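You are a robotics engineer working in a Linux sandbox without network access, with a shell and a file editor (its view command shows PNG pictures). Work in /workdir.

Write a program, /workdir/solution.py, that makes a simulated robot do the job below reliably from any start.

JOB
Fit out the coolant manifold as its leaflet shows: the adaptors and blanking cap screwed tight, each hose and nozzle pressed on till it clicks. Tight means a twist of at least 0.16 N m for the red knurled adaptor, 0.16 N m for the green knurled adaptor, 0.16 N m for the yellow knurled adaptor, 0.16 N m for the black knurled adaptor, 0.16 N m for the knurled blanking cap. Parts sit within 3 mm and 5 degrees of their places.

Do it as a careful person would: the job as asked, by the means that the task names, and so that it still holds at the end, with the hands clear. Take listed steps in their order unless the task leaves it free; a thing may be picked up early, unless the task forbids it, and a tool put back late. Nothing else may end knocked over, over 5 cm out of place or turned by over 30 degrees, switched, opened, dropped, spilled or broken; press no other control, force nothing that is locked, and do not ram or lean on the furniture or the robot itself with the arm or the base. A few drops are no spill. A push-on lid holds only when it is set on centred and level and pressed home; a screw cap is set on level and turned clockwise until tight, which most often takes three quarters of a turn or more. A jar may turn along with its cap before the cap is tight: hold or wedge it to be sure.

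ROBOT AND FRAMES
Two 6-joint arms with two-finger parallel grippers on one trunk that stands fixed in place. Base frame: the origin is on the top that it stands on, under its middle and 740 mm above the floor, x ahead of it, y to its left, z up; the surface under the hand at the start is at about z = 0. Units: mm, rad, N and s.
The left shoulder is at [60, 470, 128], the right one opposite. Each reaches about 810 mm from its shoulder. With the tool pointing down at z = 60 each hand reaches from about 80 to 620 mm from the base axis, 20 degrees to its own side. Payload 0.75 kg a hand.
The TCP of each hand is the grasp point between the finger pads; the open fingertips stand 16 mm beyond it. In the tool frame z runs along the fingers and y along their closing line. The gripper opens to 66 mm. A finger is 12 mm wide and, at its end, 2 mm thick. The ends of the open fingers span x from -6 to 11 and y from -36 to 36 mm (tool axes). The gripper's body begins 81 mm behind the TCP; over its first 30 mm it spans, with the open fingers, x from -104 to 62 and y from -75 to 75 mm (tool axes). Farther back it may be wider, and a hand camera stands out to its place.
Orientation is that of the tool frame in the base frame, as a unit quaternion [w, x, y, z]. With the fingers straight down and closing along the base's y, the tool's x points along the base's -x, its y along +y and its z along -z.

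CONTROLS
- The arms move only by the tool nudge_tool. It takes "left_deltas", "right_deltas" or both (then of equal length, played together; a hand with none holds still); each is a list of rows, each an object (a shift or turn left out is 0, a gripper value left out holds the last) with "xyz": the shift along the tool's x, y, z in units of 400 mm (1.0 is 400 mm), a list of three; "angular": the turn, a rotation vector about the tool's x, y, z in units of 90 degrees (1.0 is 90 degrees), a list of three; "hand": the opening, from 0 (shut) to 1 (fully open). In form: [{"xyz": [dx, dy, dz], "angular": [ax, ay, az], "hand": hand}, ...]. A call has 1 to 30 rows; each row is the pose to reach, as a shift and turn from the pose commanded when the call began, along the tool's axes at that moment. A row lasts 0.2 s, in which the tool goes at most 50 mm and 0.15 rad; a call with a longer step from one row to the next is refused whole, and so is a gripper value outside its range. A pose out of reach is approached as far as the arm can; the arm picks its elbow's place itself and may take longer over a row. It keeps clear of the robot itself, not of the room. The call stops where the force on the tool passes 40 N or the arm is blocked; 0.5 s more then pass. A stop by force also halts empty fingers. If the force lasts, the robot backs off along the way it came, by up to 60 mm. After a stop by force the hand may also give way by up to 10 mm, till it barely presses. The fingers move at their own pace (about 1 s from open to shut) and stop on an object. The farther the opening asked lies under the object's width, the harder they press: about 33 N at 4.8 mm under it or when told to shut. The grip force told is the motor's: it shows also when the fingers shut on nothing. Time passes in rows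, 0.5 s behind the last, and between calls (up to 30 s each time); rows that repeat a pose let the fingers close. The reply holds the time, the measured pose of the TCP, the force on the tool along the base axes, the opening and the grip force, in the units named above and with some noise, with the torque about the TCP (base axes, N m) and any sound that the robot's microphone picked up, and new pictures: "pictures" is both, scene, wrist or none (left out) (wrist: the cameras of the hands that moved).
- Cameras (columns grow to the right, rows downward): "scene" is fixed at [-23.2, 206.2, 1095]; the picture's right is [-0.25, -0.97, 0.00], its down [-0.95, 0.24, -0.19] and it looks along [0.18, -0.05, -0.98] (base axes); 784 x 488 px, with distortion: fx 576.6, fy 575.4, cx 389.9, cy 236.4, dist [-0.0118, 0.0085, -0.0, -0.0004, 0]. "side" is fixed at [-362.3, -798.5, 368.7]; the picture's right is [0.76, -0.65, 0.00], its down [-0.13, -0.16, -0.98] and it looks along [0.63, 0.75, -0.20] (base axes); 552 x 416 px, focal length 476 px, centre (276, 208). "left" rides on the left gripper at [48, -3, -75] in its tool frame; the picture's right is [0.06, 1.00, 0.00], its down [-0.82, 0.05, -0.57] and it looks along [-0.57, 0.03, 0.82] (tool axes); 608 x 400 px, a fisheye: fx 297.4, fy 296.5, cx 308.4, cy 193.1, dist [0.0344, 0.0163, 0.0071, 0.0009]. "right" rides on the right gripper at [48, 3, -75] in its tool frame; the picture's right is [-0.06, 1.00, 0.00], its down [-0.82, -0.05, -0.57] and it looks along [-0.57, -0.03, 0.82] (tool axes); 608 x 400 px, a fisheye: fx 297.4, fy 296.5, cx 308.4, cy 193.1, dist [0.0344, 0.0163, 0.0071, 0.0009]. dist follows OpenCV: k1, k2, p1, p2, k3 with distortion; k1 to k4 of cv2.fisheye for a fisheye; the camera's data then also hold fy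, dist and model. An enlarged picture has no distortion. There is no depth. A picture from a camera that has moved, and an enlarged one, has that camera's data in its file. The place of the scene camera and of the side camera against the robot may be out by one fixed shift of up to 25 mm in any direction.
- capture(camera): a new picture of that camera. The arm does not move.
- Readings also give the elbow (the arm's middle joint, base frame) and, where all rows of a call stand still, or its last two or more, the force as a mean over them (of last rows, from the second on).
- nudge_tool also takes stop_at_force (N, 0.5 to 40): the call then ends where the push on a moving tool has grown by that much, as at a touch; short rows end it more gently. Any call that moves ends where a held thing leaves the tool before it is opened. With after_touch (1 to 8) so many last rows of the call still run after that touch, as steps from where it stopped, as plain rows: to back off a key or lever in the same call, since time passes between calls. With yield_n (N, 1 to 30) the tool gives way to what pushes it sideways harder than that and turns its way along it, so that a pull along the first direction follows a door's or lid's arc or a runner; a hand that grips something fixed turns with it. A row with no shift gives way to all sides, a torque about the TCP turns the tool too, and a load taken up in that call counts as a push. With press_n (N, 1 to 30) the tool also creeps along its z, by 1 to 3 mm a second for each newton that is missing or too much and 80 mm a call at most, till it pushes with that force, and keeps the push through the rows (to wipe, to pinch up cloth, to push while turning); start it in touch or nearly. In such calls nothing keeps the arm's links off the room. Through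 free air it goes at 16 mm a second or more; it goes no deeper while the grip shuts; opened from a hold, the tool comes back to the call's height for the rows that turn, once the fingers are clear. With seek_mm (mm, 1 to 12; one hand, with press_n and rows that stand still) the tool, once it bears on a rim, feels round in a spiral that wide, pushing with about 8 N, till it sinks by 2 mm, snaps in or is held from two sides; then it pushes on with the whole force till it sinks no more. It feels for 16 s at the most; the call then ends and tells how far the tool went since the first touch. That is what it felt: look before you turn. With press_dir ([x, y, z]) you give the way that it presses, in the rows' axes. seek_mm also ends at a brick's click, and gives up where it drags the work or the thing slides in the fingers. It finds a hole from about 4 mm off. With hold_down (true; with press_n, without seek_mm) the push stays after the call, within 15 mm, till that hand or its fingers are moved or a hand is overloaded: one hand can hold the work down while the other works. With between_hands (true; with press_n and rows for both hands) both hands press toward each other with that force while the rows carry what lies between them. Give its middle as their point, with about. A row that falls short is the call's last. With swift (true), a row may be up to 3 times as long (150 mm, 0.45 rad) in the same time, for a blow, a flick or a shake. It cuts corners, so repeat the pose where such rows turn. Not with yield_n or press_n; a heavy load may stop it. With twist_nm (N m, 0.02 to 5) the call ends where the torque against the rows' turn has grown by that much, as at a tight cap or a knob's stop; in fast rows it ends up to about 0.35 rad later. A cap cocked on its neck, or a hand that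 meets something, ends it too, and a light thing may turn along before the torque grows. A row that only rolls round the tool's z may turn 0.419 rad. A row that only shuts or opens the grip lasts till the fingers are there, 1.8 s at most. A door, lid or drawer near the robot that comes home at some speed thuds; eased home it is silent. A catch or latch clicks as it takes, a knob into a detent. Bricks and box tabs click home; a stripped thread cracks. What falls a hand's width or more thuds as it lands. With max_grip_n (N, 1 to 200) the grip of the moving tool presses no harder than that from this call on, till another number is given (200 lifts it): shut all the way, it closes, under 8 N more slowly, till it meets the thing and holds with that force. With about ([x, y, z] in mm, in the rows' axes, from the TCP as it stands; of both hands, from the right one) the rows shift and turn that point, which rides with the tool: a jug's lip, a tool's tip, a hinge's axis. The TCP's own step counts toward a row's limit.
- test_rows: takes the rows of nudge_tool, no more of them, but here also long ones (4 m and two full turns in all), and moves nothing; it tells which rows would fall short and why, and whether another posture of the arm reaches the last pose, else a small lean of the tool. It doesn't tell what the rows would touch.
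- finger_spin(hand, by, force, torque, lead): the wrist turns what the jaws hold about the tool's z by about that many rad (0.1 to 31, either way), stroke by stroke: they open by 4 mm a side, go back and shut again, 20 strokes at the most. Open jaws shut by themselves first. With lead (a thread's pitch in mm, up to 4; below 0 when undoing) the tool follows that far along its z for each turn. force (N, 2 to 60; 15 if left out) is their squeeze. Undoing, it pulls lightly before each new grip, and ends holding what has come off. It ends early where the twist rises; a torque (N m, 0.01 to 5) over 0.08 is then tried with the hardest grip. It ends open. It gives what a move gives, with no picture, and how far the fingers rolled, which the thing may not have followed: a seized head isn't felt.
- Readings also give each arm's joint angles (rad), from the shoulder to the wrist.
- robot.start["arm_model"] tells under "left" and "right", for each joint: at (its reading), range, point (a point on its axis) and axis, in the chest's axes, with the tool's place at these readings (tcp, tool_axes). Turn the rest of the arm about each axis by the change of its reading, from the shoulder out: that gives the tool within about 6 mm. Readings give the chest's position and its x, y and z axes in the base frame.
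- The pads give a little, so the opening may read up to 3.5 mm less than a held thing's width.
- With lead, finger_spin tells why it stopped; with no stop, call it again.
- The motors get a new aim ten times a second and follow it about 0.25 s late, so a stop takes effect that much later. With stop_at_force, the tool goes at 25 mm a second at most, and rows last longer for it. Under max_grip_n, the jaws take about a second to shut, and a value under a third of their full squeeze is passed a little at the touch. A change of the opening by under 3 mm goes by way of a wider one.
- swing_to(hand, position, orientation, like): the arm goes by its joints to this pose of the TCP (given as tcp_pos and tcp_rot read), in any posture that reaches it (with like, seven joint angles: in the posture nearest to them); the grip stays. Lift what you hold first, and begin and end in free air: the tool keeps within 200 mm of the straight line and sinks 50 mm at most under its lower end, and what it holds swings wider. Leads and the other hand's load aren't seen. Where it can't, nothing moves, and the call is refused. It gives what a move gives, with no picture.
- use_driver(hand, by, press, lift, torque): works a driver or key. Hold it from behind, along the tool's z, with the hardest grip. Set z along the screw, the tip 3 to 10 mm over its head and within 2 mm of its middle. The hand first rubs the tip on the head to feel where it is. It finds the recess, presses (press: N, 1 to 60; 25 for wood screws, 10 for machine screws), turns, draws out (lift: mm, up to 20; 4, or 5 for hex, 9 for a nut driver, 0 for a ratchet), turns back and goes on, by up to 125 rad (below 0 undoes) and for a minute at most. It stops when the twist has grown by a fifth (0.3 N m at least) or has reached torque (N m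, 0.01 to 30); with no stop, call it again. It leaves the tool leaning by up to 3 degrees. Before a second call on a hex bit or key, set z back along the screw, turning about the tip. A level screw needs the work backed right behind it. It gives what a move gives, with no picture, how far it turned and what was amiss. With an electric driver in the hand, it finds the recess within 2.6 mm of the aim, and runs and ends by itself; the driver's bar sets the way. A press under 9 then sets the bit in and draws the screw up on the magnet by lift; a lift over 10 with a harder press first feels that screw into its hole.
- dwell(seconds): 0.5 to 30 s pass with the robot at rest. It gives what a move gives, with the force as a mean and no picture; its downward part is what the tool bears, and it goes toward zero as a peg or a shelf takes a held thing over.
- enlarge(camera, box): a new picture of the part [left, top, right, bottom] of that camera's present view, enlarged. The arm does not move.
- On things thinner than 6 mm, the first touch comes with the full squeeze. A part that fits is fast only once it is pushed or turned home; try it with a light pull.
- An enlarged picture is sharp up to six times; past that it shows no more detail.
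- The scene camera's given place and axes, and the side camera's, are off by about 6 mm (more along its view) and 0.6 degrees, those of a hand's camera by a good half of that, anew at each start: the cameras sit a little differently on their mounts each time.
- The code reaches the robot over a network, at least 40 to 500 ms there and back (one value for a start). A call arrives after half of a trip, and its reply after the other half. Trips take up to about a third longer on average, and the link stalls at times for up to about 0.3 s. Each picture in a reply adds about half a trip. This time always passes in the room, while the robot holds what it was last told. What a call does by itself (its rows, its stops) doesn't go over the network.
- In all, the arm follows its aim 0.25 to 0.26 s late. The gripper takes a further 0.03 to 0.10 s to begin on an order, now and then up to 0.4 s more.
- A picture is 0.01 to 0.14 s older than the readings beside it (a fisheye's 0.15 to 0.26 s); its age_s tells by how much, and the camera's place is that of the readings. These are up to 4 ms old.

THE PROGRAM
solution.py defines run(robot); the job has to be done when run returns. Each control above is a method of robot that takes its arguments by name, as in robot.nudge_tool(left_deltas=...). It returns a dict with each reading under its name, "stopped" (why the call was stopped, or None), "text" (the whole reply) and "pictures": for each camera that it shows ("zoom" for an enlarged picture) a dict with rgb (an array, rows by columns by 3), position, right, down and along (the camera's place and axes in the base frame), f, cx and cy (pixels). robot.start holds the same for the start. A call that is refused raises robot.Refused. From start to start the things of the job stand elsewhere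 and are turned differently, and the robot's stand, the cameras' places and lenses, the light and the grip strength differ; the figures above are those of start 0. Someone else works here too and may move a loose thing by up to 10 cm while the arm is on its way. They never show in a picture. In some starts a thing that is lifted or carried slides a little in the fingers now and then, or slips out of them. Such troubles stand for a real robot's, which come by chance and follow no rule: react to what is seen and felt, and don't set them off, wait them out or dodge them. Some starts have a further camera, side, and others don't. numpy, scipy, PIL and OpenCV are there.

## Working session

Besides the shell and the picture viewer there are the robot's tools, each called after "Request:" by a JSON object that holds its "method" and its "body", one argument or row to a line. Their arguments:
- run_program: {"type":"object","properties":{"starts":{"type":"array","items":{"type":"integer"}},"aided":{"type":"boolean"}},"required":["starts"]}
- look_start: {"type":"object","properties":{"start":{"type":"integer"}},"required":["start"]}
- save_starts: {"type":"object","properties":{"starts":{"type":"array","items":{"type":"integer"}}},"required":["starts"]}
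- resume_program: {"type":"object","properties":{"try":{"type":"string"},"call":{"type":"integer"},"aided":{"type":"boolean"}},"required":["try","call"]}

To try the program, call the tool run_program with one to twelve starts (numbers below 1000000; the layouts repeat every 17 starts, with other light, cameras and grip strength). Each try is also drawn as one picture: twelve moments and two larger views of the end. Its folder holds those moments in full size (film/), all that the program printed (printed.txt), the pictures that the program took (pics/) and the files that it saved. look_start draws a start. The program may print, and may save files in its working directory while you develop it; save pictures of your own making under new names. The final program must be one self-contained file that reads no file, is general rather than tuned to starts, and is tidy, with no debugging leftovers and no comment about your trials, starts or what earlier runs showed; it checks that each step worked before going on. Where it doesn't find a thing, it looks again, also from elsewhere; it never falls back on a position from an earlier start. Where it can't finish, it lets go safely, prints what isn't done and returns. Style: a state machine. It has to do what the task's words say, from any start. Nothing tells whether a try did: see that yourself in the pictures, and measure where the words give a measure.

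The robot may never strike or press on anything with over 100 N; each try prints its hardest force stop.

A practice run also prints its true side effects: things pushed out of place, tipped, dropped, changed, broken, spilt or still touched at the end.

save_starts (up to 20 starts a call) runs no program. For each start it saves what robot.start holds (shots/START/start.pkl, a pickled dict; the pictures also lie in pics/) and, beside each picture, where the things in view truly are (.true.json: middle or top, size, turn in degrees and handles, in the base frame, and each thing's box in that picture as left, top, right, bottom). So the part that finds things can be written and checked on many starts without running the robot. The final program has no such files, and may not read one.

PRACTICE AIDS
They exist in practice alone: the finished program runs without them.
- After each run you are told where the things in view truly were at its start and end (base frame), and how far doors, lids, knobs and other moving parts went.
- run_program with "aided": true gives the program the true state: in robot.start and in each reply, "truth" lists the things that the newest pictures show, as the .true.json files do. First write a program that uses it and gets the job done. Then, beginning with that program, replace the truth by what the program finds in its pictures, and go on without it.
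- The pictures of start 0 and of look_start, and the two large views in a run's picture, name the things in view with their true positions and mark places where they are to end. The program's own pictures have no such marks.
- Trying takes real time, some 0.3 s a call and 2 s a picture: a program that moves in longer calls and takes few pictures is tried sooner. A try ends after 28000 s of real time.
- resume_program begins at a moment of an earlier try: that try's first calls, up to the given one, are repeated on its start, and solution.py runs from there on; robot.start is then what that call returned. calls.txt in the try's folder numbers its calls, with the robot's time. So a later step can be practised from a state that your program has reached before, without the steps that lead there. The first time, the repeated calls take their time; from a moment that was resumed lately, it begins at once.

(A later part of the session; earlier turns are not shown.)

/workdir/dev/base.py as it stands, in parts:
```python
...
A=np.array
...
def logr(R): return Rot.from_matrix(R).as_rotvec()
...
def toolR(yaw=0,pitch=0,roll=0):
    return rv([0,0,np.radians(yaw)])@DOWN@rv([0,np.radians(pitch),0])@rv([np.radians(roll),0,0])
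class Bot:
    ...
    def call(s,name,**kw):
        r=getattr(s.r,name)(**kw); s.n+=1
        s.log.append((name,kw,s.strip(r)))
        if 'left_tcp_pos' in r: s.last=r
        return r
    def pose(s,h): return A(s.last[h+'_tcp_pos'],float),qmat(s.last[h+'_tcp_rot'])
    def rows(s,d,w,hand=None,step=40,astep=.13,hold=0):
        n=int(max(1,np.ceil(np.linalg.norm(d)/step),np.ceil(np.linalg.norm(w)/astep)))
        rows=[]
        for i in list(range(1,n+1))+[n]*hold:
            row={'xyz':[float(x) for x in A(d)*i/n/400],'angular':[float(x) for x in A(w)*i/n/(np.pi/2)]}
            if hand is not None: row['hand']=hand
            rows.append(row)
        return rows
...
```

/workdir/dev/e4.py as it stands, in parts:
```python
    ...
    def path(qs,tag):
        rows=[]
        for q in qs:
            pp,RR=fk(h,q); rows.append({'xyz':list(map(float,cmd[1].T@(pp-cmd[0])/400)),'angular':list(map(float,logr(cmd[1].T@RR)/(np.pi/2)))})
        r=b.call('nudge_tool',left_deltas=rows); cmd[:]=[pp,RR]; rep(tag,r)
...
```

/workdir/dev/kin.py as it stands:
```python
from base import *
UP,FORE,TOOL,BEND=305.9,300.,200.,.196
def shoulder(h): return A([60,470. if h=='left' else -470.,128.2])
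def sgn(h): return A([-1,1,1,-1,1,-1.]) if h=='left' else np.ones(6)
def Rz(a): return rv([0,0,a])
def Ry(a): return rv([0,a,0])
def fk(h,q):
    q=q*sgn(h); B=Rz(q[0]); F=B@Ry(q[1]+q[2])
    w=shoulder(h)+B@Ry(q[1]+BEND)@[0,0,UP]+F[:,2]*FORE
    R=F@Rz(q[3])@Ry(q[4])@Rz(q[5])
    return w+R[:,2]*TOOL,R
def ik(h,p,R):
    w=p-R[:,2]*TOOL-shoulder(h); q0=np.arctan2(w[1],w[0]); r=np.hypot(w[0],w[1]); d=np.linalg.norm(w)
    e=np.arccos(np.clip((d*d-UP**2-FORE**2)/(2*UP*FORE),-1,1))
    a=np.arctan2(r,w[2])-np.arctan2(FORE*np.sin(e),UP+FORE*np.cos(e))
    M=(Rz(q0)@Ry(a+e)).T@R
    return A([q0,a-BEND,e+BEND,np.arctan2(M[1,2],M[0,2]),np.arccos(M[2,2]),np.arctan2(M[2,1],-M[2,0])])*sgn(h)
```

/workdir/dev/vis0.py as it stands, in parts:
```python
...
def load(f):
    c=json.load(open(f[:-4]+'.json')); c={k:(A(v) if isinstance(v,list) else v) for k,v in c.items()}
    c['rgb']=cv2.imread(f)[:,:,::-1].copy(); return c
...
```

View /workdir/start0/pics/000_scene.png

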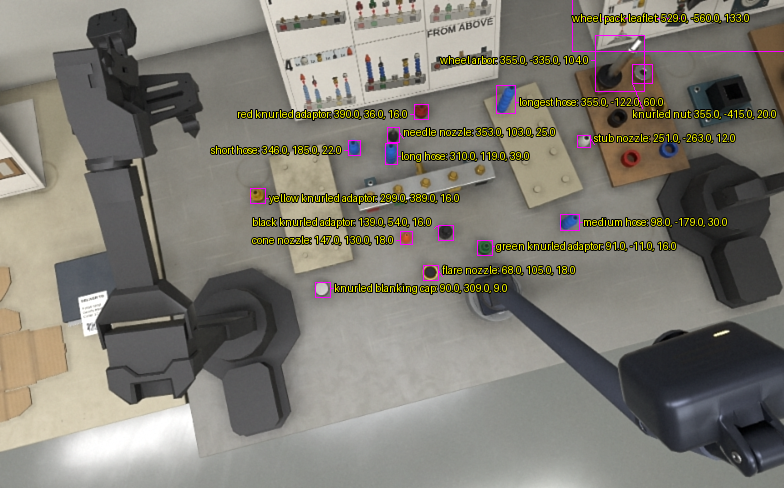

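```bash
cd /workdir; cat dev/an4.py; cat dev/an5.py; cat dev/an7.py; cat dev/an8.py; grep -A18 "== start 5 " v/all.txt
```

```text
import sys; sys.path.insert(0,'/workdir/dev')
from vis0 import *
d=sys.argv[1]; log=pickle.load(open(d+'/log.pkl','rb'))
T=[t for t in log[0][2]['truth'] if t['name'] in PROF and t['tilt']==0 and hue(t['name']) is not None]
files=[f for f in sorted(glob.glob(d+'/pics/*.png')) if '/000_' not in f]
caps=[]
for name,kw,r in log:
    if 'left_tcp_pos' in r: last=r
    if name=='capture': caps.append((kw['camera'],last))
out=[];ims=[]
for f,(h,st) in zip(files,caps):
    c=load(f); R0=camR(c); p0=c['position']
    lab=cv2.GaussianBlur(cv2.cvtColor(c['rgb'],cv2.COLOR_RGB2LAB).astype(np.float32),(0,0),.7)
    dark=cv2.morphologyEx((lab[...,0]<75).astype(np.uint8),cv2.MORPH_OPEN,np.ones((3,3)))
    n,lb=cv2.connectedComponents(dark); fm=np.isin(lb,[lb[330,70],lb[330,540]])&(dark>0); fm=cv2.dilate(fm.astype(np.uint8),np.ones((7,7)))
    G=np.concatenate([cv2.Sobel(lab,-1,1,0)/8,cv2.Sobel(lab,-1,0,1)/8],2); G[fm>0]=0
    Ps,Ns,Hs=[],[],[]
    for t in T:
        foot=A([*t['centre'][:2],t['foot_top_z'][0]]); P,N,_=outline(PROF[t['name']],p0-foot,2.)
        Ps.append(P+foot);Ns.append(N);Hs.append(np.tile(hue(t['name']),(len(P),1)))
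    P,N,Hh=map(np.vstack,(Ps,Ns,Hs))
    def pr(x,P): return projc(c,(P-p0-x[:3])@(rv(x[3:])@R0))
    def resp(q,nn):
        q=q.astype(np.float32); a,b=[cv2.remap(np.ascontiguousarray(G[...,k:k+3]),q[...,0],q[...,1],cv2.INTER_LINEAR) for k in (0,3)]
        return np.maximum(0,-((a*nn[:,None,0,None]+b*nn[:,None,1,None])*Hh[:,None]).sum(2))
    def nrm(x):
        u=pr(x,P); ray=P-p0-x[:3]; tg=pr(x,P+.1*np.cross(ray/np.linalg.norm(ray,axis=1)[:,None],N))-u
        nn=np.stack([tg[:,1],-tg[:,0]],1); nn/=np.linalg.norm(nn,axis=1)[:,None]; nn*=np.sign(((pr(x,P+.1*N)-u)*nn).sum(1))[:,None]
        return u,nn
    best=None
    x=np.zeros(6); u,nn=nrm(x)
    W=np.radians(np.stack(np.meshgrid(np.arange(-7,7.1,.5),np.arange(-7,7.1,.5),np.arange(-6,6.1,2)),-1).reshape(-1,3))@R0.T
    q=np.stack([pr(np.r_[0,0,0,w],P) for w in W],1)
    x[3:]=W[np.minimum(resp(q,nn),6).mean(0).argmax()]
    for sg in (5,4,3,3,2,2,1.5,1,1):
        u,nn=nrm(x); t=np.arange(-3*sg,3*sg+.1,.2); g=resp(u[:,None]+nn[:,None]*t[:,None],nn)
        k=(g*np.exp(-t**2/8/sg**2)).argmax(1); tgt=u+nn*t[k,None]; ok=g.max(1)>3
        s=least_squares(lambda x:np.r_[((pr(x,P)-tgt)*nn).sum(1)[ok],x[:3]*.02],x,loss='cauchy',f_scale=sg/2,x_scale=[1,1,1,.003,.003,.003]); x=s.x
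    q=A(st[h+'_joint angles'])
    print(h,ok.sum(),'dp',x[:3],'dw',np.degrees(x[3:]),'med %.2f'%np.median(abs(s.fun)),q[[0,1,3,4,5,6]])
    out.append((h,st,c['position'],R0,x,np.median(abs(s.fun)),s.jac.T@s.jac))
pickle.dump((log[0][2],out),open(d+'/poses.pkl','wb'))
import sys; sys.path.insert(0,'/workdir/dev')
from vis0 import *
J=[0,1,3,4,5,6]
def fk(m,q):
    R=np.eye(3); t=np.zeros(3); ax=[];pt=[]
    for k,j in enumerate(J):
        a=A(m['axis'][j]); a=a/np.linalg.norm(a); p=A(m['point'][j])+[0,0,128.2]
        ax.append(R@a); pt.append(R@p+t)
        Q=rv(a*(q[k]-m['at'][j])); t=t+R@(p-Q@p); R=R@Q
    return R@(A(m['tcp'])+[0,0,128.2])+t,R@A(m['tool_axes']).T,A(ax),A(pt)
for d in sys.argv[1:]:
  st0,out=pickle.load(open(d+'/poses.pkl','rb'))
  for h in ('left','right'):
    m=st0['arm_model'][h]; O=[o for o in out if o[0]==h]
    rows=[];ys=[];Ws=[];fe=[];he=[]
    for _,st,p0,R0,x,med,H in O:
        q=A(st[h+'_joint angles'])[J]; p,R,ax,pt=fk(m,q)
        Rt=qmat(st[h+'_tcp_rot']); fe.append(np.r_[p-st[h+'_tcp_pos'],np.degrees(logr(R@Rt.T))]); he.append(np.r_[Rt.T@(p0-st[h+'_tcp_pos']),np.degrees(logr(Rt.T@R0))])
        Jc=np.vstack([np.cross(ax,p0-pt).T,ax.T])
        he6=np.zeros((6,6)); he6[:3,:3]=R; he6[3:,3:]=R
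        com=pt[4]+R[:,2]*80
        tau=A([np.cross(com-pt[k],[0,0,-1])@ax[k] for k in range(6)])/400
        rows.append(np.c_[Jc,he6,Jc*tau]); ys.append(x); C=np.linalg.inv(H)*.3**2*10+np.diag([.2**2]*3+[.0005**2]*3); Ws.append(np.linalg.cholesky(np.linalg.inv(C)).T)
    print(d,h,'fk err',np.abs(fe).max(0),'handeye',np.mean(he,0),np.std(he,0))
    for flex in (1e-6,.02):
        sg=A([.04]*6+[4]*3+[.007]*3+[flex]*6)
        Am=np.vstack([W@r for W,r in zip(Ws,rows)]+[np.diag(1/sg)]); b=np.concatenate([W@y for W,y in zip(Ws,ys)]+[sg*0])
        s=np.linalg.lstsq(Am,b,rcond=None)[0]; res=A([y-r@s for y,r in zip(ys,rows)])
        print('  off',np.degrees(s[:6]),'he',s[6:9],np.degrees(s[9:12]),'flex',np.degrees(s[12:]))
        print('  res rms',res[:,:3].std(0),np.degrees(res[:,3:].std(0)),'chi',np.sqrt(np.mean((Am@s-b)**2)))
    if '5' in d[-1]:
        qp=None
        for e,r,o in zip(res,rows,O):
            q=A(o[1][h+'_joint angles'])[J]
            print('     ',e[:3],np.degrees(e[3:]),np.degrees(np.linalg.solve(r[:,:6],e)),'' if qp is None else np.sign(q-qp).astype(int)); qp=q
import sys; sys.path.insert(0,'/workdir/dev')
from vis0 import *
from scipy.sparse import lil_matrix
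def nominal(h):
    s=1 if h=='left' else -1
    log=pickle.load(open('runs/004_start5/poses.pkl','rb'))[1]
    L=[(qmat(st[h+'_tcp_rot']).T@(p0-st[h+'_tcp_pos']),qmat(st[h+'_tcp_rot']).T@R0) for hh,st,p0,R0,*_ in log if hh==h]
    return A([48,-3.*s,-75]),Rot.from_matrix([l[1] for l in L]).mean().as_matrix()
NOM={h:nominal(h) for h in ('left','right')}
print(NOM)
V=[]
for s in range(17):
    for h in NOM: V.append((load(f'shots/{s}/pics/000_{h}.png'),h,66.,(s,h)))
for f,o in (('017_left',29.9),('023_left',29.9),('011_left',66.),('029_left',66.),('035_left',0.)): V.append((load(f'runs/005_start5/pics/{f}.png'),'left',o,(5,'left')))
keys=sorted({v[3] for v in V})
# model: near-inner tip, far-inner tip, far-inner base, near-outer tip, outer base
m0=A([6,0,16, -6,0,16, -22,3,-45, 6,2,16, 14,16,-20.])
def segs(m,o):
    m=m.reshape(5,3); P=[];D=[]
    for s in (-1,1):
        for a,b,n,t0,t1 in ((0,1,8,.15,.85),(1,2,24,.03,.9),(3,4,20,.04,.9)):
            t=np.linspace(t0,t1,n)[:,None]; p=m[a]+(m[b]-m[a])*t+[0,o/2,0]; P.append(p*[1,s,1]); D.append(np.tile((m[b]-m[a])*[1,s,1]*s*(1 if a<3 else -1),(n,1)))
    return np.vstack(P),np.vstack(D)
def pr(v,x,P):
    p,R=NOM[v[1]]; return projc(v[0],(P-p-x[:3])@(rv(x[3:])@R))
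G=[]
for v in V:
    g=cv2.GaussianBlur(cv2.cvtColor(v[0]['rgb'],cv2.COLOR_RGB2GRAY).astype(np.float32),(0,0),.7); G.append((cv2.Sobel(g,-1,1,0)/8,cv2.Sobel(g,-1,0,1)/8))
def nrm(v,x,m):
    P,D=segs(m,v[2]); u=pr(v,x,P); t=pr(v,x,P+.01*D)-u; n=np.stack([-t[:,1],t[:,0]],1); return u,n/np.linalg.norm(n,axis=1)[:,None]
def resp(i,q,n):
    q=q.astype(np.float32); a,b=[cv2.remap(g,q[...,0],q[...,1],cv2.INTER_LINEAR) for g in G[i]]; return a*n[:,:1]+b*n[:,1:]
# seed the model from hand-picked corners
x5=A([3.1,2.4,-2.4,0,0,0])
obs=[(66,-1,0,213.5,136),(66,-1,1,216,159),(66,-1,2,150,367.5),(66,1,0,397.5,145.5),(66,1,1,392.5,168.5),(66,1,2,444,382.5),(29.9,-1,0,262.5,136),(29.9,-1,1,263.5,159),(29.9,-1,2,214,380),(29.9,1,0,349,141.5),(29.9,1,1,346,164.5),(29.9,1,2,380,387.5),(66,-1,3,208,136.5),(66,-1,4,110,171.5),(66,1,4,510,194),(29.9,1,4,455,196),(29.9,-1,4,155,177)]
v=V[-3]
r=least_squares(lambda m:np.r_[np.concatenate([(pr(v,x5,(m.reshape(5,3)[k]+[0,o/2,0])*[1,s,1])-[a,b])*(1 if k<4 else .3) for o,s,k,a,b in obs]),(m-m0)*.05],m0); m=r.x; print(m.reshape(5,3),r.fun[:34])
m1=m.copy()
X={k:np.zeros(6) for k in keys}
S=np.stack(np.meshgrid(*[np.arange(-12,12.1,1.5)]*3),-1).reshape(-1,3)
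for i,v in enumerate(V[:34]):
    u,n=nrm(v,np.zeros(6),m); P,_=segs(m,66); p,R=NOM[v[1]]
    q=projc(v[0],(P[:,None]-p-S)@R); X[v[3]][:3]=S[np.clip(resp(i,q,n),0,10).mean(0).argmax()]
for sg in (3,2,1.5,1,1):
    M=[]
    for i,v in enumerate(V):
        u,n=nrm(v,X[v[3]],m); t=np.arange(-3*sg,3*sg+.1,.1); g=resp(i,u[:,None]+n[:,None]*t[:,None],n); k=(g*np.exp(-t**2/8/sg**2)).argmax(1); M.append((u+n*t[k,None],n,g.max(1)>6))
    def res(y):
        m=y[:15]; XX=y[15:].reshape(-1,6)
        return np.concatenate([((pr(v,XX[keys.index(v[3])],segs(m,v[2])[0])-a)*n).sum(1)*ok for v,(a,n,ok) in zip(V,M)]+[(m-m1)*.2,(XX/[4,4,4,.006,.006,.006]).ravel()*.5])
    r=least_squares(res,np.r_[m,np.concatenate([X[k] for k in keys])],loss='soft_l1',f_scale=.5,x_scale='jac',max_nfev=8); m=r.x[:15]; X=dict(zip(keys,r.x[15:].reshape(-1,6)))
    print(np.median(abs(r.fun)))
print(m.reshape(5,3)); XX=A([X[k] for k in keys]); print('mean',XX.mean(0),'std',XX[:,:3].std(0),np.degrees(XX[:,3:].std(0)))
for k in keys:
    if k[0] in (3,5): print(k,X[k][:3],np.degrees(X[k][3:]))
print(np.abs(XX[:,:3]).max(0))
ims=[]
for v in (V[0],V[6],V[-5],V[-1]):
    im=cv2.resize(v[0]['rgb'][:,:,::-1],None,fx=2,fy=2)
    for q in nrm(v,X[v[3]],m)[0]: cv2.circle(im,tuple(np.round((q*2+.5)*16).astype(int)),20,(0,255,0),-1,cv2.LINE_AA,4)
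    ims.append(im[200:,220:1020])
mont(ims,'v/a.png',2)
import sys; sys.path.insert(0,'/workdir/dev')
from vis0 import *
d='runs/004_start5'
st0,out=pickle.load(open(d+'/poses.pkl','rb'))
files=[f for f in sorted(glob.glob(d+'/pics/*.png')) if '/000_' not in f]
V=[]
for f,o in zip(files,out):
    c=load(f); x=o[4]; R=rv(x[3:])@o[3]; c['position']=o[2]+x[:3]; c['right'],c['down'],c['along']=R.T
    lab=cv2.GaussianBlur(cv2.cvtColor(c['rgb'],cv2.COLOR_RGB2LAB).astype(np.float32),(0,0),.6)
    dark=cv2.morphologyEx((lab[...,0]<75).astype(np.uint8),cv2.MORPH_OPEN,np.ones((3,3)))
    n,lb=cv2.connectedComponents(dark); fm=np.isin(lb,[lb[330,70],lb[330,540]])&(dark>0); fm=cv2.dilate(fm.astype(np.uint8),np.ones((7,7)))
    c['G']=[cv2.Sobel(lab,-1,1,0)/8,cv2.Sobel(lab,-1,0,1)/8]
    for g in c['G']: g[fm>0]=0
    V.append(c)
names='x y yaw pitch top hexR hexz r studz halfw halfl labw lab0 lab1'.split()
m=A([338,75,0,50,36,11.5,42,6,52,18,124,11,8,30.])
def feats(m,C0):
    """manifold frame: u along the bar (+y), points and directions; topology fixed by C0"""
    x,y,yaw,pitch,top,hR,hz,r,sz,hw,hl,lw,l0,l1=m; P=[];N=[];K=[]
    def add(a,b,n,k,cnt=4):
        t=(np.arange(cnt)[:,None]+.5)/cnt; P.append(A(a)+(A(b)-A(a))*t); N.append(np.tile(A(n,float),(cnt,1))); K.append(np.tile(k,(cnt,1)))
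    for i in range(5):
        c=A([0,(i-2)*pitch,0]); C=C0-A([0,(i-2)*50,0])
        an=np.arange(7)*np.pi/3; v=np.stack([np.cos(an),np.sin(an),0*an],1); nn=(v[1:]+v[:-1])/3**.5; face=nn@C>10
        rho=np.hypot(C[0],C[1]); e=np.r_[C[:2]/rho,0]; t=A([-e[1],e[0],0]); sh=10*rho/(C[2]-45)
        for k in range(6):
            a,b=c+v[k]*hR,c+v[k+1]*hR
            if face[k]: add(a+[0,0,top],b+[0,0,top],nn[k]-[0,0,1],[0,.15,1])
            elif abs(nn[k]@t)>.75 or sh<3: add(a+[0,0,hz],b+[0,0,hz],nn[k]+[0,0,1],[0,.15,1])
        if sh>6:
            for a in np.linspace(-.9,.9,5):
                w=-e*np.cos(a)+t*np.sin(a); add(c+w*r+[0,0,sz],c+w*r+[0,0,sz],w+[0,0,1],[0,.15,1],1)
        if sh>12:
            for s in (-1,1): add(c+s*t*r+[0,0,sz-3],c+s*t*r+[0,0,sz-1],s*t,[0,.15,1],2)
        k={4:[0,.87,.5],3:[0,-.85,.5],1:[0,0,1],0:[-.5,0,0]}.get(i)
        if k and C0[0]<-70:
            for s in (-1,1): add(c+[-hw,s*lw,l0],c+[-hw,s*lw,l1],[0,s,0],k)
            add(c+[-hw,-lw,l0],c+[-hw,lw,l0],[0,0,-1],k); add(c+[-hw,-lw,l1],c+[-hw,lw,l1],[0,0,1],k)
    for s in (-1,1):
        add([s*hw,-hl,top],[s*hw,hl,top],[s,0,1],[9,0,0],12); add([-hw,s*hl,top],[hw,s*hl,top],[0,s,1],[9,0,0],5)
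    R=rv([0,0,yaw/100]); return np.vstack(P)@R.T+[x,y,0],np.vstack(N)@R.T,np.vstack(K)
def nrm(c,m,C0):
    P,N,K=feats(m,C0); u=proj(c,P); ray=P-c['position']; ray/=np.linalg.norm(ray,axis=1)[:,None]
    n=proj(c,P+.1*N)-u; return u,n/np.linalg.norm(n,axis=1)[:,None],K
def resp(c,q,n,K):
    q=q.astype(np.float32); a,b=[cv2.remap(g,q[...,0],q[...,1],cv2.INTER_LINEAR) for g in c['G']]; g=a*n[:,None,:1]+b*n[:,None,1:]
    return np.where(K[:,:1]==9,abs(g[...,0]),-(g*K[:,None]).sum(2))
best=max(((sum(np.clip(resp(c,u[:,None],n,K),0,5).sum() for c in V[:4] for u,n,K in [nrm(c,np.r_[x,y,m[2:]],c['position']-[x,y,0])]),x,y) for x in range(325,350,2) for y in range(55,90,2))); m[:2]=best[1:]
DX=np.zeros((len(V),3))
for sg in (3,2,2,1.5,1,1,1):
    M=[]
    for c in V:
        C0=c['position']-[m[0],m[1],0]; u,n,K=nrm(c,m,C0); t=np.arange(-3*sg,3*sg+.1,.1); g=resp(c,u[:,None]+n[:,None]*t[:,None],n,K); k=(g*np.exp(-t**2/8/sg**2)).argmax(1); M.append((u+n*t[k,None],n,g.max(1)>2.5,C0))
    r=least_squares(lambda m:np.concatenate([((proj(c,feats(m,C0)[0])-a)*n).sum(1)*ok for c,(a,n,ok,C0) in zip(V,M)]),m,loss='soft_l1',f_scale=.5,max_nfev=3); m=r.x
print(dict(zip(names,m.round(2).tolist())),np.sqrt(np.mean(r.fun**2)))
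ims=[]
for c in (V[1],V[6],V[7],V[18]):
    im=cv2.resize(c['rgb'][:,:,::-1],None,fx=3,fy=3,interpolation=cv2.INTER_CUBIC); U=nrm(c,m,c['position']-[m[0],m[1],0])[0]*3+1
    for q in U: cv2.circle(im,tuple(np.round(q*16).astype(int)),20,(255,0,255),-1,cv2.LINE_AA,4)
    ims.append(cv2.getRectSubPix(im,(780,560),tuple(U.mean(0))))
mont(ims,'v/a.png',2)
== start 5 ['scene', 'right', 'left', 'side'] L [321.4, 417.2, 333.2] R [395.4, -469.5, 203.7] cam [  37.   101.7 1055.5] 502.5 [ 2.434e-01  2.000e-04 -9.699e-01]
   black knurled adaptor      [225.0, 188.0, 16.0] [26.0, 26.0, 31.0] -36.0 0 [0.0, 31.0] 
   brass bush                 [375.0, -415.0, 26.0] [32.0, 32.0, 28.0] -90.0 0 [12.0, 40.0] 
   cone nozzle                [481.0, -232.0, 18.0] [22.0, 22.0, 36.0] -171.0 0 [0.0, 36.0] 
   flare nozzle               [414.0, 89.0, 18.0] [28.0, 28.0, 36.0] 130.0 0 [0.0, 36.0] 
   green knurled adaptor      [270.0, 383.0, 16.0] [26.0, 26.0, 31.0] -107.0 0 [0.0, 31.0] 
   knurled blanking cap       [173.0, 207.0, 9.0] [26.0, 26.0, 18.0] 150.0 0 [0.0, 18.0] 
   knurled nut                [455.0, -415.0, 20.0] [34.0, 34.0, 16.0] -90.0 0 [12.0, 28.0] 
   long hose                  [227.0, 55.0, 39.0] [22.0, 21.0, 78.0] -53.0 0 [0.0, 78.0] 
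   longest hose               [369.0, -126.0, 60.0] [22.0, 21.0, 96.0] -87.0 0 [12.0, 108.0] 
   medium hose                [450.0, 9.0, 30.0] [22.0, 21.0, 60.0] 29.0 0 [0.0, 61.0] 
   needle nozzle              [292.0, 103.0, 25.0] [22.0, 22.0, 50.0] -14.0 0 [0.0, 50.0] 
   red knurled adaptor        [180.0, -31.0, 16.0] [26.0, 26.0, 31.0] 19.0 0 [0.0, 31.0] 
   short hose                 [237.0, 144.0, 22.0] [22.0, 21.0, 43.0] 83.0 0 [0.0, 43.0] 
   stub nozzle                [214.0, -249.0, 11.0] [22.0, 22.0, 24.0] 14.0 113 [-8.0, 29.0] 
   wheel arbor                [455.0, -335.0, 104.0] [48.0, 48.0, 184.0] -90.0 0 [12.0, 196.0] 
   yellow knurled adaptor     [465.0, 133.0, 16.0] [26.0, 26.0, 31.0] -59.0 0 [0.0, 31.0] 
== start 6 ['scene', 'right', 'left', 'side'] L [416.5, 312.2, 230.1] R [350.9, -37.8, 228.6] cam [ -9.7 241.2 964.9] 583.5 [ 0.2871 -0.1317 -0.9488]
   black knurled adaptor      [302.0, 368.0, 16.0] [26.0, 26.0, 31.0] 135.0 0 [0.0, 31.0] 
```

```bash
cd /workdir; python3 dev/an5.py runs/004_start5 | grep -v "^      "; timeout 300 python3 dev/an8.py; python3 - <<'E'
import pickle,json
s=pickle.load(open('shots/5/start.pkl','rb')); print({k:(type(v).__name__) for k,v in s.items()}); print(s['arm_model']); print(json.load(open('shots/5/pics/000_left.json')))
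print(s['text'])
E
```

```text
runs/004_start5 left fk err [0.82 0.55 0.59 0.14 0.09 0.12] handeye [ 48.38  -3.07 -74.83 -28.04 -26.39  83.62] [0.21 0.3  0.23 0.09 0.05 0.04]
  off [-1.33 -0.47  0.26  3.3   0.1  -3.6 ] he [ 3.25  2.38 -2.81] [ 0.02 -0.04  0.03] flex [-0.  0.  0.  0.  0.  0.]
  res rms [0.83 0.56 0.62] [0.11 0.16 0.05] chi 1.1232896547862585
  off [-1.31 -0.9  -0.23  3.28  0.17 -3.58] he [ 2.92  2.37 -2.02] [0.04 0.04 0.04] flex [-0.    0.31  0.65  0.97  1.23  0.  ]
  res rms [0.78 0.62 0.62] [0.13 0.14 0.05] chi 1.0090205985722094
runs/004_start5 right fk err [0.68 0.57 0.94 0.12 0.12 0.19] handeye [ 48.47   2.43 -75.17 -26.92 -28.51  90.19] [0.55 0.38 0.33 0.08 0.06 0.06]
  off [ 0.62  0.79 -0.09 -1.67 -0.56  4.07] he [-0.53  3.44 -2.2 ] [0.18 0.15 0.07] flex [ 0. -0.  0. -0. -0. -0.]
  res rms [0.78 0.8  0.7 ] [0.16 0.13 0.04] chi 1.0430937398261755
  off [ 0.62  0.99 -0.55 -1.67 -0.59  4.06] he [-0.45  3.38 -2.65] [0.15 0.09 0.07] flex [ 0.   -0.11  0.65 -1.82 -1.67 -0.  ]
  res rms [0.76 0.79 0.62] [0.15 0.13 0.04] chi 0.9683928471453992
{'x': 334.91, 'y': 70.11, 'yaw': 0.15, 'pitch': 54.04, 'top': 34.93, 'hexR': 9.37, 'hexz': 43.13, 'r': 5.28, 'studz': 49.95, 'halfw': 20.65, 'halfl': 121.17, 'labw': 12.02, 'lab0': 6.1, 'lab1': 27.96} 0.4003765909054477
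{'stopped': 'NoneType', 'text': 'str', 'time': 'float', 'left_tcp_pos': 'list', 'left_tcp_rot': 'list', 'left_force': 'list', 'left_ft_torque': 'list', 'left_opening': 'float', 'left_grasp_force': 'float', 'left_joint angles': 'list', 'left_elbow': 'list', 'right_tcp_pos': 'list', 'right_tcp_rot': 'list', 'right_force': 'list', 'right_ft_torque': 'list', 'right_opening': 'float', 'right_grasp_force': 'float', 'right_joint angles': 'list', 'right_elbow': 'list', 'chest position': 'list', 'chest axes': 'list', 'pictures': 'dict', 'arm_model': 'dict'}
{'left': {'at': [0.19775, -0.24278, 0.0, 1.4762, 0.00262, 1.91969, 0.19792], 'range': [[-3.05433, 3.05433], [-1.81514, 1.22173], [0.0, 0.0], [0.03491, 3.10669], [-3.05433, 3.05433], [-1.8326, 2.19911], [-3.05433, 3.05433]], 'point': [[60.0, 470.0, -48.0], [60.0, 470.0, 0.0], [60.0, 470.0, 0.0], [46.0, 472.8, 305.6], [231.0, 435.7, 371.8], [323.5, 417.2, 404.9], [322.3, 417.2, 300.1]], 'axis': [[0.0, 0.0, -1.0], [0.1964, 0.9805, 0.0], [0.0, 0.0, 0.0], [0.1964, 0.9805, 0.0], [-0.9252, 0.1853, -0.3311], [0.1973, 0.9803, -0.0025], [0.0117, 0.0002, 0.9999]], 'slides': [False, False, False, False, False, False, False], 'tcp': [321.3, 417.2, 205.1], 'tool_axes': [[-0.9999, 0.0, 0.0109], [-0.0001, 1.0, -0.0002], [-0.0109, -0.0002, -0.9999]]}, 'right': {'at': [0.0014, -0.06597, 0.0, 1.73014, -0.00035, 1.49208, -0.00419], 'range': [[-3.05433, 3.05433], [-1.81514, 1.22173], [0.0, 0.0], [0.03491, 3.10669], [-3.05433, 3.05433], [-1.8326, 2.19911], [-3.05433, 3.05433]], 'point': [[60.0, -470.0, -48.0], [60.0, -470.0, 0.0], [60.0, -470.0, 0.0], [99.7, -469.9, 303.3], [298.8, -469.7, 284.7], [398.3, -469.6, 275.3], [396.8, -469.6, 170.6]], 'axis': [[0.0, 0.0, 1.0], [-0.0013, 1.0, 0.0], [0.0, 0.0, 0.0], [-0.0013, 1.0, 0.0], [0.9956, 0.0013, -0.0932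], [-0.0014, 1.0, -0.0004], [-0.0146, -0.0004, -0.9999]], 'slides': [False, False, False, False, False, False, False], 'tcp': [395.5, -469.6, 75.6], 'tool_axes': [[-0.9999, -0.0047, 0.0138], [-0.0047, 1.0, -0.0003], [-0.0138, -0.0004, -0.9999]]}}
{'position': [273.7, 414.6, 408.4], 'right': [-0.0595, 0.9982, 0.0015], 'down': [0.8232, 0.0483, 0.5656], 'along': [0.5645, 0.0349, -0.8247], 'f': 297.4, 'cx': 308.4, 'cy': 193.1, 'fy': 296.5, 'dist': [0.0344, 0.0163, 0.0071, 0.0009], 'model': 'fisheye', 'age_s': 0.196}
time: 0.0
left_tcp_pos: [321.4, 417.2, 333.2]
left_tcp_rot: [-0.005, 0.0, 1.0, 0.0]
left_force: [0.7, -0.2, -1.4]
left_ft_torque: [-0.02, 0.03, 0.01]
left_opening: 66.0
left_grasp_force: 0.0
left_joint angles: [0.197, -0.243, 0.0, 1.477, 0.003, 1.92, 0.197]
left_elbow: [46.0, 473.0, 434.2]
right_tcp_pos: [395.4, -469.5, 203.7]
right_tcp_rot: [-0.007, -0.003, 1.0, 0.0]
right_force: [0.5, 0.1, 0.7]
right_ft_torque: [0.0, -0.04, 0.0]
right_opening: 66.0
right_grasp_force: 0.1
right_joint angles: [0.002, -0.066, 0.0, 1.73, 0.0, 1.492, -0.003]
right_elbow: [100.1, -469.9, 431.2]
chest position: [0.0, 0.0, 128.0]
chest axes: [[1.0, 0.0, 0.0], [0.0, 1.0, 0.0], [0.0, 0.0, 1.0]]
```

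```bash
cd /workdir; cat > dev/mech.py <<'E'
import sys; sys.path.insert(0,'/workdir/dev')
from kin import *
np.set_printoptions(precision=1,suppress=True,linewidth=170)
OFF={'left':np.radians([-1.33,-.47,.26,3.3,.1,-3.6]),'right':np.radians([.62,.79,-.09,-1.67,-.56,4.07])}
LAG=A([0,-.02,-.006,0,0,0])
PORT=[A([334.9-.0015*54*(2-i),70.1+54*(2-i),0]) for i in range(5)]
class M:
    def __init__(s,robot):
        s.b=Bot(robot); s.cmd={}
        for h in OFF: s.anchor(h)
    def anchor(s,h): s.cmd[h]=s.q(h)+LAG
    def q(s,h): return ik(h,*s.b.pose(h))
    def true(s,h): return fk(h,s.q(h)+OFF[h])
    def play(s,h,qs,hand=None,**kw):
        while qs:
            p0,R0=fk(h,s.cmd[h]); rows=[]
            for q in qs[:25]:
                pp,RR=fk(h,q); rows.append({'xyz':list(map(float,R0.T@(pp-p0)/400)),'angular':list(map(float,logr(R0.T@RR)/(np.pi/2)))})
                if hand is not None: rows[-1]['hand']=hand
            qs=qs[25:]; r=s.b.call('nudge_tool',**{h+'_deltas':rows},**({} if qs else kw)); s.cmd[h]=q
            if r['stopped']: print('STOP',r['stopped']); s.anchor(h); break
        return r
    def joint(s,h,q1,step=35,**kw):
        q0=s.cmd[h]; p0,R0=fk(h,q0); p,R=fk(h,q1)
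        n=int(max(np.abs(q1-q0).max()/.09,np.linalg.norm(p-p0)/step,np.linalg.norm(logr(R0.T@R))/.11))+1
        return s.play(h,[q0+(q1-q0)*i/n for i in range(1,n+1)]+[q1],**kw)
    def go(s,h,p,R,**kw): return s.joint(h,ik(h,A(p,float),R)-OFF[h]+LAG,**kw)
    def fix(s,h,p,R,n=4,tol=.6):
        g=ik(h,A(p,float),R)-OFF[h]
        for i in range(n):
            e=s.true(h)[0]-p
            if np.hypot(*e[:2])<tol and abs(e[2])<2: break
            s.joint(h,s.cmd[h]+g-s.q(h))
        e=s.true(h); print('  fix',i,e[0]-p,np.degrees(logr(e[1]@R.T)))
    def line(s,h,d,step=10,**kw):
        p,R=fk(h,s.cmd[h]+OFF[h]); n=int(np.linalg.norm(d)/step)+1
        return s.play(h,[ik(h,p+A(d)*i/n,R)-OFF[h] for i in list(range(1,n+1))+[n]],**kw)
    def grip(s,h,w,**kw): return s.b.call('nudge_tool',**{h+'_deltas':[{'hand':w/66}]*2},**kw)
    def truth(s,name,cam='left'):
        r=s.b.call('capture',camera=cam); t=[t for t in r['truth'] if name in t['name']]
        return t[0] if t else None
    def show(s,tag,h,name=None,cam=None):
        r=s.b.last; p,R=s.true(h)
        extra=[l for l in r['text'].split('\n') if not l.startswith(('left_','right_','chest','time','truth','Picture','picture'))]
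        t=s.truth(name,cam or h) if name else None
        print(f'[{s.b.n}] {tag} t={r["time"]:.0f} tcp',p,'tilt',np.degrees(R[:2,2]),'F',r[h+'_force'],'T',r[h+'_ft_torque'],'op',r[h+'_opening'],r[h+'_grasp_force'],r['stopped'],' | '.join(extra)[:400],t and (t['centre'],t['tilt'],t['yaw']))
        return t
E
cat > solution.py <<'E'
import sys; sys.path.insert(0,'/workdir/dev')
from mech import *
def run(robot):
    m=M(robot); h='left'; R=toolR(0); N='green'
    m.go(h,[270,383,120],R); m.fix(h,A([270,383,120.]),R); m.show('above',h,N)
    m.line(h,[0,0,-70],20,hand=45/66); m.fix(h,A([273,383,50.]),R); m.line(h,[0,0,-30]); m.show('down',h,N)
    m.grip(h,0); m.show('shut',h,N)
    m.line(h,[0,0,110],20); t=m.show('lifted',h,N)
    p,Rt=m.true(h); off=Rt.T@(A(t['centre'])-p); print('in hand',off)
    m.go(h,PORT[1]+[0,0,130],R)
    g=PORT[1]+[0,0,60+15.5]-R@off
    m.go(h,g,R,step=15); m.fix(h,g,R); m.show('gap',h,N)
    r=m.b.call('nudge_tool',left_deltas=[{}]*10,press_n=8); m.show('press',h,N)
    r=m.b.call('finger_spin',hand=h,by=12,lead=1.5,torque=.25); m.show('spin',h,N); print(r['text'])
    m.anchor(h); m.line(h,[0,0,60]); m.show('up',h,N)
E
```

```text
(no output)
```

Request:
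{"method": "run_program", "body": {
  "starts": [5],
  "aided": true
}}

```text
start 5: the program ran to its end; ended at 100 s after 22 calls; force stops 0; side effects: none; picture: runs/010_start5/film.png
truly, at the start (base frame, mm): red knurled adaptor middle [180.0, -31.0, 16.0], turned 19.0 degrees; longest hose middle [369.0, -126.0, 60.0], turned -87.0 degrees; cone nozzle middle [481.0, -232.0, 18.0], turned -171.0 degrees; green knurled adaptor middle [270.0, 383.0, 16.0], turned -107.0 degrees; medium hose middle [450.0, 9.0, 30.0], turned 29.0 degrees; needle nozzle middle [292.0, 103.0, 25.0], turned -14.0 degrees; yellow knurled adaptor middle [465.0, 133.0, 16.0], turned -59.0 degrees; short hose middle [237.0, 144.0, 22.0], turned 83.0 degrees; flare nozzle middle [414.0, 89.0, 18.0], turned 130.0 degrees; black knurled adaptor middle [225.0, 188.0, 16.0], turned -36.0 degrees; long hose middle [227.0, 55.0, 39.0], turned -53.0 degrees; stub nozzle middle [214.0, -249.0, 11.0], turned 14.0 degrees; knurled blanking cap middle [173.0, 207.0, 9.0], turned 150.0 degrees; brass bush middle [375.0, -415.0, 26.0], turned -90.0 degrees; wheel arbor middle [455.0, -335.0, 104.0], turned -90.0 degrees; knurled nut middle [455.0, -415.0, 20.0], turned -90.0 degrees
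truly, at the end (base frame, mm): red knurled adaptor middle [180.0, -31.0, 16.0], turned 19.0 degrees; longest hose middle [369.0, -126.0, 60.0], turned -87.0 degrees; cone nozzle middle [481.0, -232.0, 18.0], turned -171.0 degrees; green knurled adaptor middle [335.0, 124.0, 60.0], turned 47.0 degrees; medium hose middle [450.0, 9.0, 30.0], turned 29.0 degrees; needle nozzle middle [292.0, 103.0, 25.0], turned -14.0 degrees; yellow knurled adaptor middle [465.0, 133.0, 16.0], turned -59.0 degrees; short hose middle [237.0, 144.0, 22.0], turned 83.0 degrees; flare nozzle middle [414.0, 89.0, 18.0], turned 130.0 degrees; black knurled adaptor middle [225.0, 188.0, 16.0], turned -36.0 degrees; long hose middle [227.0, 55.0, 39.0], turned -53.0 degrees; stub nozzle middle [214.0, -249.0, 11.0], turned 14.0 degrees; knurled blanking cap middle [173.0, 207.0, 9.0], turned 150.0 degrees; brass bush middle [375.0, -415.0, 26.0], turned -90.0 degrees; wheel arbor middle [455.0, -335.0, 104.0], turned -90.0 degrees; knurled nut middle [455.0, -415.0, 20.0], turned -90.0 degrees
2.2, 1.0] T [0.01, 0.24, 0.03] op 66.0 0.0 None left joints allow a turn about the tool's z of: [3.491, -2.443] ([270.0, 383.0, 16.0], 0, -107.0)
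  fix 2 [-0.2  0.1 -0.7] [ 0.1 -0.  -0.2]
[8] down t=11 tcp [276.5 382.5  23.5] tilt [0.3 0. ] F [1.8, 1.1, 3.7] T [0.06, 0.21, 0.03] op 45.1 0.1 None left joints allow a turn about the tool's z of: [3.491, -2.618] ([270.0, 383.0, 16.0], 0, -107.0)
[10] shut t=14 tcp [276.6 382.1  22.4] tilt [ 0.4 -0.3] F [0.1, -0.2, 1.1] T [-0.09, -0.15, 0.04] op 24.5 32.9 None left joints allow a turn about the tool's z of: [3.491, -2.618] ([270.0, 383.0, 16.0], 0, -107.0)
[12] lifted t=17 tcp [275.6 382.5 126.4] tilt [-1.   0.2] F [0.5, -0.1, -3.8] T [-0.04, -0.22, 0.0] op 24.5 33.1 None left joints allow a turn about the tool's z of: [3.491, -2.618] ([269.0, 384.0, 120.0], 1, -107.0)
in hand [6.5 1.5 6.5]
  fix 1 [ 0.4 -0.1 -0.6] [-0.1  0.1 -0.4]
[16] gap t=24 tcp [341.7 122.6  81.4] tilt [-0.1 -0.1] F [0.7, -1.2, 2.4] T [0.13, 0.13, 0.01] op 24.5 33.1 None left joints allow a turn about the tool's z of: [4.014, -2.094] ([334.0, 124.0, 74.0], 1, -108.0)
[18] press t=27 tcp [343.1 123.3  69. ] tilt [ 0.2 -0.2] F [0.1, 0.2, 8.4] T [0.0, 0.1, -0.01] op 24.5 32.9 None left joints allow a turn about the tool's z of: [4.014, -2.094] ([335.0, 124.0, 62.0], 0, -107.0)
[20] spin t=96 tcp [334.8 124.3  75. ] tilt [-0.5  0.6] F [3.0, -5.2, -0.3] T [0.12, 0.16, 0.04] op 66.0 0.0 None fingers rolled: 9.966 | strokes: 5 ([335.0, 124.0, 60.0], 0, 47.0)
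time: 96.4
left_tcp_pos: [336.1, 123.4, 72.9]
left_tcp_rot: [-0.026, 0.968, -0.25, 0.011]
left_force: [3.0, -5.2, -0.3]
left_mean force: [3.61, -5.11, 0.89]
left_ft_torque: [0.12, 0.16, 0.04]
left_opening: 66.0
left_grasp_force: 0.0
left_joint angles: [0.923, 0.384, 0.0, 1.569, -0.059, 1.203, -2.704]
left_elbow: [161.1, 337.1, 383.9]
right_tcp_pos: [395.2, -469.6, 203.5]
right_tcp_rot: [-0.007, -0.003, 1.0, 0.0]
right_force: [1.2, -0.1, -1.0]
right_mean force: [0.05, -0.1, 0.1]
right_ft_torque: [0.02, 0.0, -0.03]
right_opening: 66.0
right_grasp_force: 0.0
right_joint angles: [0.002, -0.066, 0.0, 1.731, 0.0, 1.491, -0.003]
right_elbow: [99.1, -470.0, 430.8]
chest position: [0.0, 0.0, 128.0]
chest axes: [[1.0, 0.0, 0.0], [0.0, 1.0, 0.0], [0.0, 0.0, 1.0]]
fingers rolled: 9.966
strokes: 5
[22] up t=100 tcp [334.5 126.2 126.6] tilt [-1.   1.3] F [0.7, -1.3, -3.7] T [-0.17, -0.12, -0.05] op 66.0 0.1 None left joints allow a turn about the tool's z of: [0.349, -5.76] ([335.0, 124.0, 60.0], 0, 47.0)
```

```bash
cd /workdir; cut -c1-200 runs/010_start5/calls.txt; sed -i "s/'truth','Picture','picture'/'truth','Picture','picture','left joints','right joints'/" dev/mech.py
cat > solution.py <<'E'
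import sys; sys.path.insert(0,'/workdir/dev')
from mech import *
def run(robot):
    m=M(robot); h='left'; R=toolR(0); N='green'
    for i in range(2):
        r=m.b.call('finger_spin',hand=h,by=6,lead=1.5,torque=.25); m.show('spin',h,N)
    m.anchor(h); m.line(h,[0,0,60]); m.show('up',h,N)
E
```

```text
1 2.9 s nudge_tool
2 4.3 s nudge_tool
3 4.8 s capture
4 6.9 s nudge_tool
5 8.2 s nudge_tool
6 9.5 s nudge_tool
7 11.4 s nudge_tool
8 11.8 s capture
9 13.7 s nudge_tool
10 14.2 s capture
11 16.7 s nudge_tool
12 17.1 s capture
13 20.2 s nudge_tool
14 22.1 s nudge_tool
15 23.5 s nudge_tool
16 23.9 s capture
17 27.0 s nudge_tool
18 27.4 s capture
19 96.4 s finger_spin
20 96.8 s capture
21 99.6 s nudge_tool
22 100.0 s capture
```

Request:
{"method": "resume_program", "body": {
  "try": "runs/010_start5",
  "call": 19,
  "aided": true
}}

```text
start 5: the program ran to its end; ended at 177 s after 6 calls; force stops 0; side effects: none; picture: runs/011_start5/film.png
truly, at the start (base frame, mm): red knurled adaptor middle [180.0, -31.0, 16.0], turned 19.0 degrees; longest hose middle [369.0, -126.0, 60.0], turned -87.0 degrees; cone nozzle middle [481.0, -232.0, 18.0], turned -171.0 degrees; green knurled adaptor middle [270.0, 383.0, 16.0], turned -107.0 degrees; medium hose middle [450.0, 9.0, 30.0], turned 29.0 degrees; needle nozzle middle [292.0, 103.0, 25.0], turned -14.0 degrees; yellow knurled adaptor middle [465.0, 133.0, 16.0], turned -59.0 degrees; short hose middle [237.0, 144.0, 22.0], turned 83.0 degrees; flare nozzle middle [414.0, 89.0, 18.0], turned 130.0 degrees; black knurled adaptor middle [225.0, 188.0, 16.0], turned -36.0 degrees; long hose middle [227.0, 55.0, 39.0], turned -53.0 degrees; stub nozzle middle [214.0, -249.0, 11.0],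 turned 14.0 degrees; knurled blanking cap middle [173.0, 207.0, 9.0], turned 150.0 degrees; brass bush middle [375.0, -415.0, 26.0], turned -90.0 degrees; wheel arbor middle [455.0, -335.0, 104.0], turned -90.0 degrees; knurled nut middle [455.0, -415.0, 20.0], turned -90.0 degrees
truly, at the end (base frame, mm): red knurled adaptor middle [180.0, -31.0, 16.0], turned 19.0 degrees; longest hose middle [369.0, -126.0, 60.0], turned -87.0 degrees; cone nozzle middle [481.0, -232.0, 18.0], turned -171.0 degrees; green knurled adaptor middle [335.0, 124.0, 58.0], turned -107.0 degrees; medium hose middle [450.0, 9.0, 30.0], turned 29.0 degrees; needle nozzle middle [292.0, 103.0, 25.0], turned -14.0 degrees; yellow knurled adaptor middle [465.0, 133.0, 16.0], turned -59.0 degrees; short hose middle [237.0, 144.0, 22.0], turned 83.0 degrees; flare nozzle middle [414.0, 89.0, 18.0], turned 130.0 degrees; black knurled adaptor middle [225.0, 188.0, 16.0], turned -36.0 degrees; long hose middle [227.0, 55.0, 39.0], turned -53.0 degrees; stub nozzle middle [214.0, -249.0, 11.0], turned 14.0 degrees; knurled blanking cap middle [173.0, 207.0, 9.0], turned 150.0 degrees; brass bush middle [375.0, -415.0, 26.0], turned -90.0 degrees; wheel arbor middle [455.0, -335.0, 104.0], turned -90.0 degrees; knurled nut middle [455.0, -415.0, 20.0], turned -90.0 degrees
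[2] spin t=134 tcp [336.5 122.9  72.3] tilt [-0.1  0.6] F [2.5, -1.2, 0.5] T [0.12, 0.13, 0.04] op 58.8 0.2 None fingers rolled: 6.004 | strokes: 3 ([335.0, 124.0, 58.0], 0, 65.0)
[4] spin t=174 tcp [336.2 124.   70.5] tilt [-0.3  0.4] F [0.6, -0.9, 1.5] T [0.11, 0.16, 0.05] op 38.6 0.1 the twist at the wrist rose to the torque asked for fingers rolled: 4.398 | strokes: 4 | stopped: the twist at the wrist rose to the torque asked for ([335.0, 124.0, 58.0], 0, -107.0)
[6] up t=177 tcp [336.  124.1 119.9] tilt [-1.   1.4] F [-0.2, -0.3, -4.4] T [-0.17, -0.1, 0.01] op 38.6 0.1 None  ([335.0, 124.0, 58.0], 0, -107.0)
```

```bash
cd /workdir; cut -c1-200 runs/011_start5/calls.txt | tail -3
cat > solution.py <<'E'
import sys; sys.path.insert(0,'/workdir/dev')
from mech import *
def run(robot):
    m=M(robot); h='left'; R=toolR(0); N='short'
    m.line(h,[0,0,60],30)
    m.go(h,[239,144,150],R,hand=45/66); m.line(h,[0,0,-80],20); m.fix(h,A([237,144,70.]),R); m.line(h,[0,0,-50]); m.show('down',h,N)
    m.grip(h,0); m.show('shut',h,N)
    m.line(h,[0,0,130],20); t=m.show('lifted',h,N)
    p,Rt=m.true(h); off=Rt.T@(A(t['centre'])-p); print('in hand',off)
    m.go(h,PORT[1]+[0,0,150],R)
    g=PORT[1]+[0,0,80+21.5]-R@off
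    m.go(h,g,R,step=15); m.fix(h,g,R); m.show('gap',h,N)
    for f in (5,10,15,20,25,30):
        r=m.b.call('nudge_tool',left_deltas=[{}]*12,press_n=f); m.show('press%d'%f,h,N)
        if 'click' in r['text']: break
    m.anchor(h)
    m.line(h,[0,0,6],2); m.show('pull',h,N)
    m.line(h,[0,0,-6],2); m.grip(h,45);m.line(h,[0,0,60]); m.show('up',h,N)
E
```

```text
23 173.9 s capture
24 176.6 s nudge_tool
25 177.0 s capture
```

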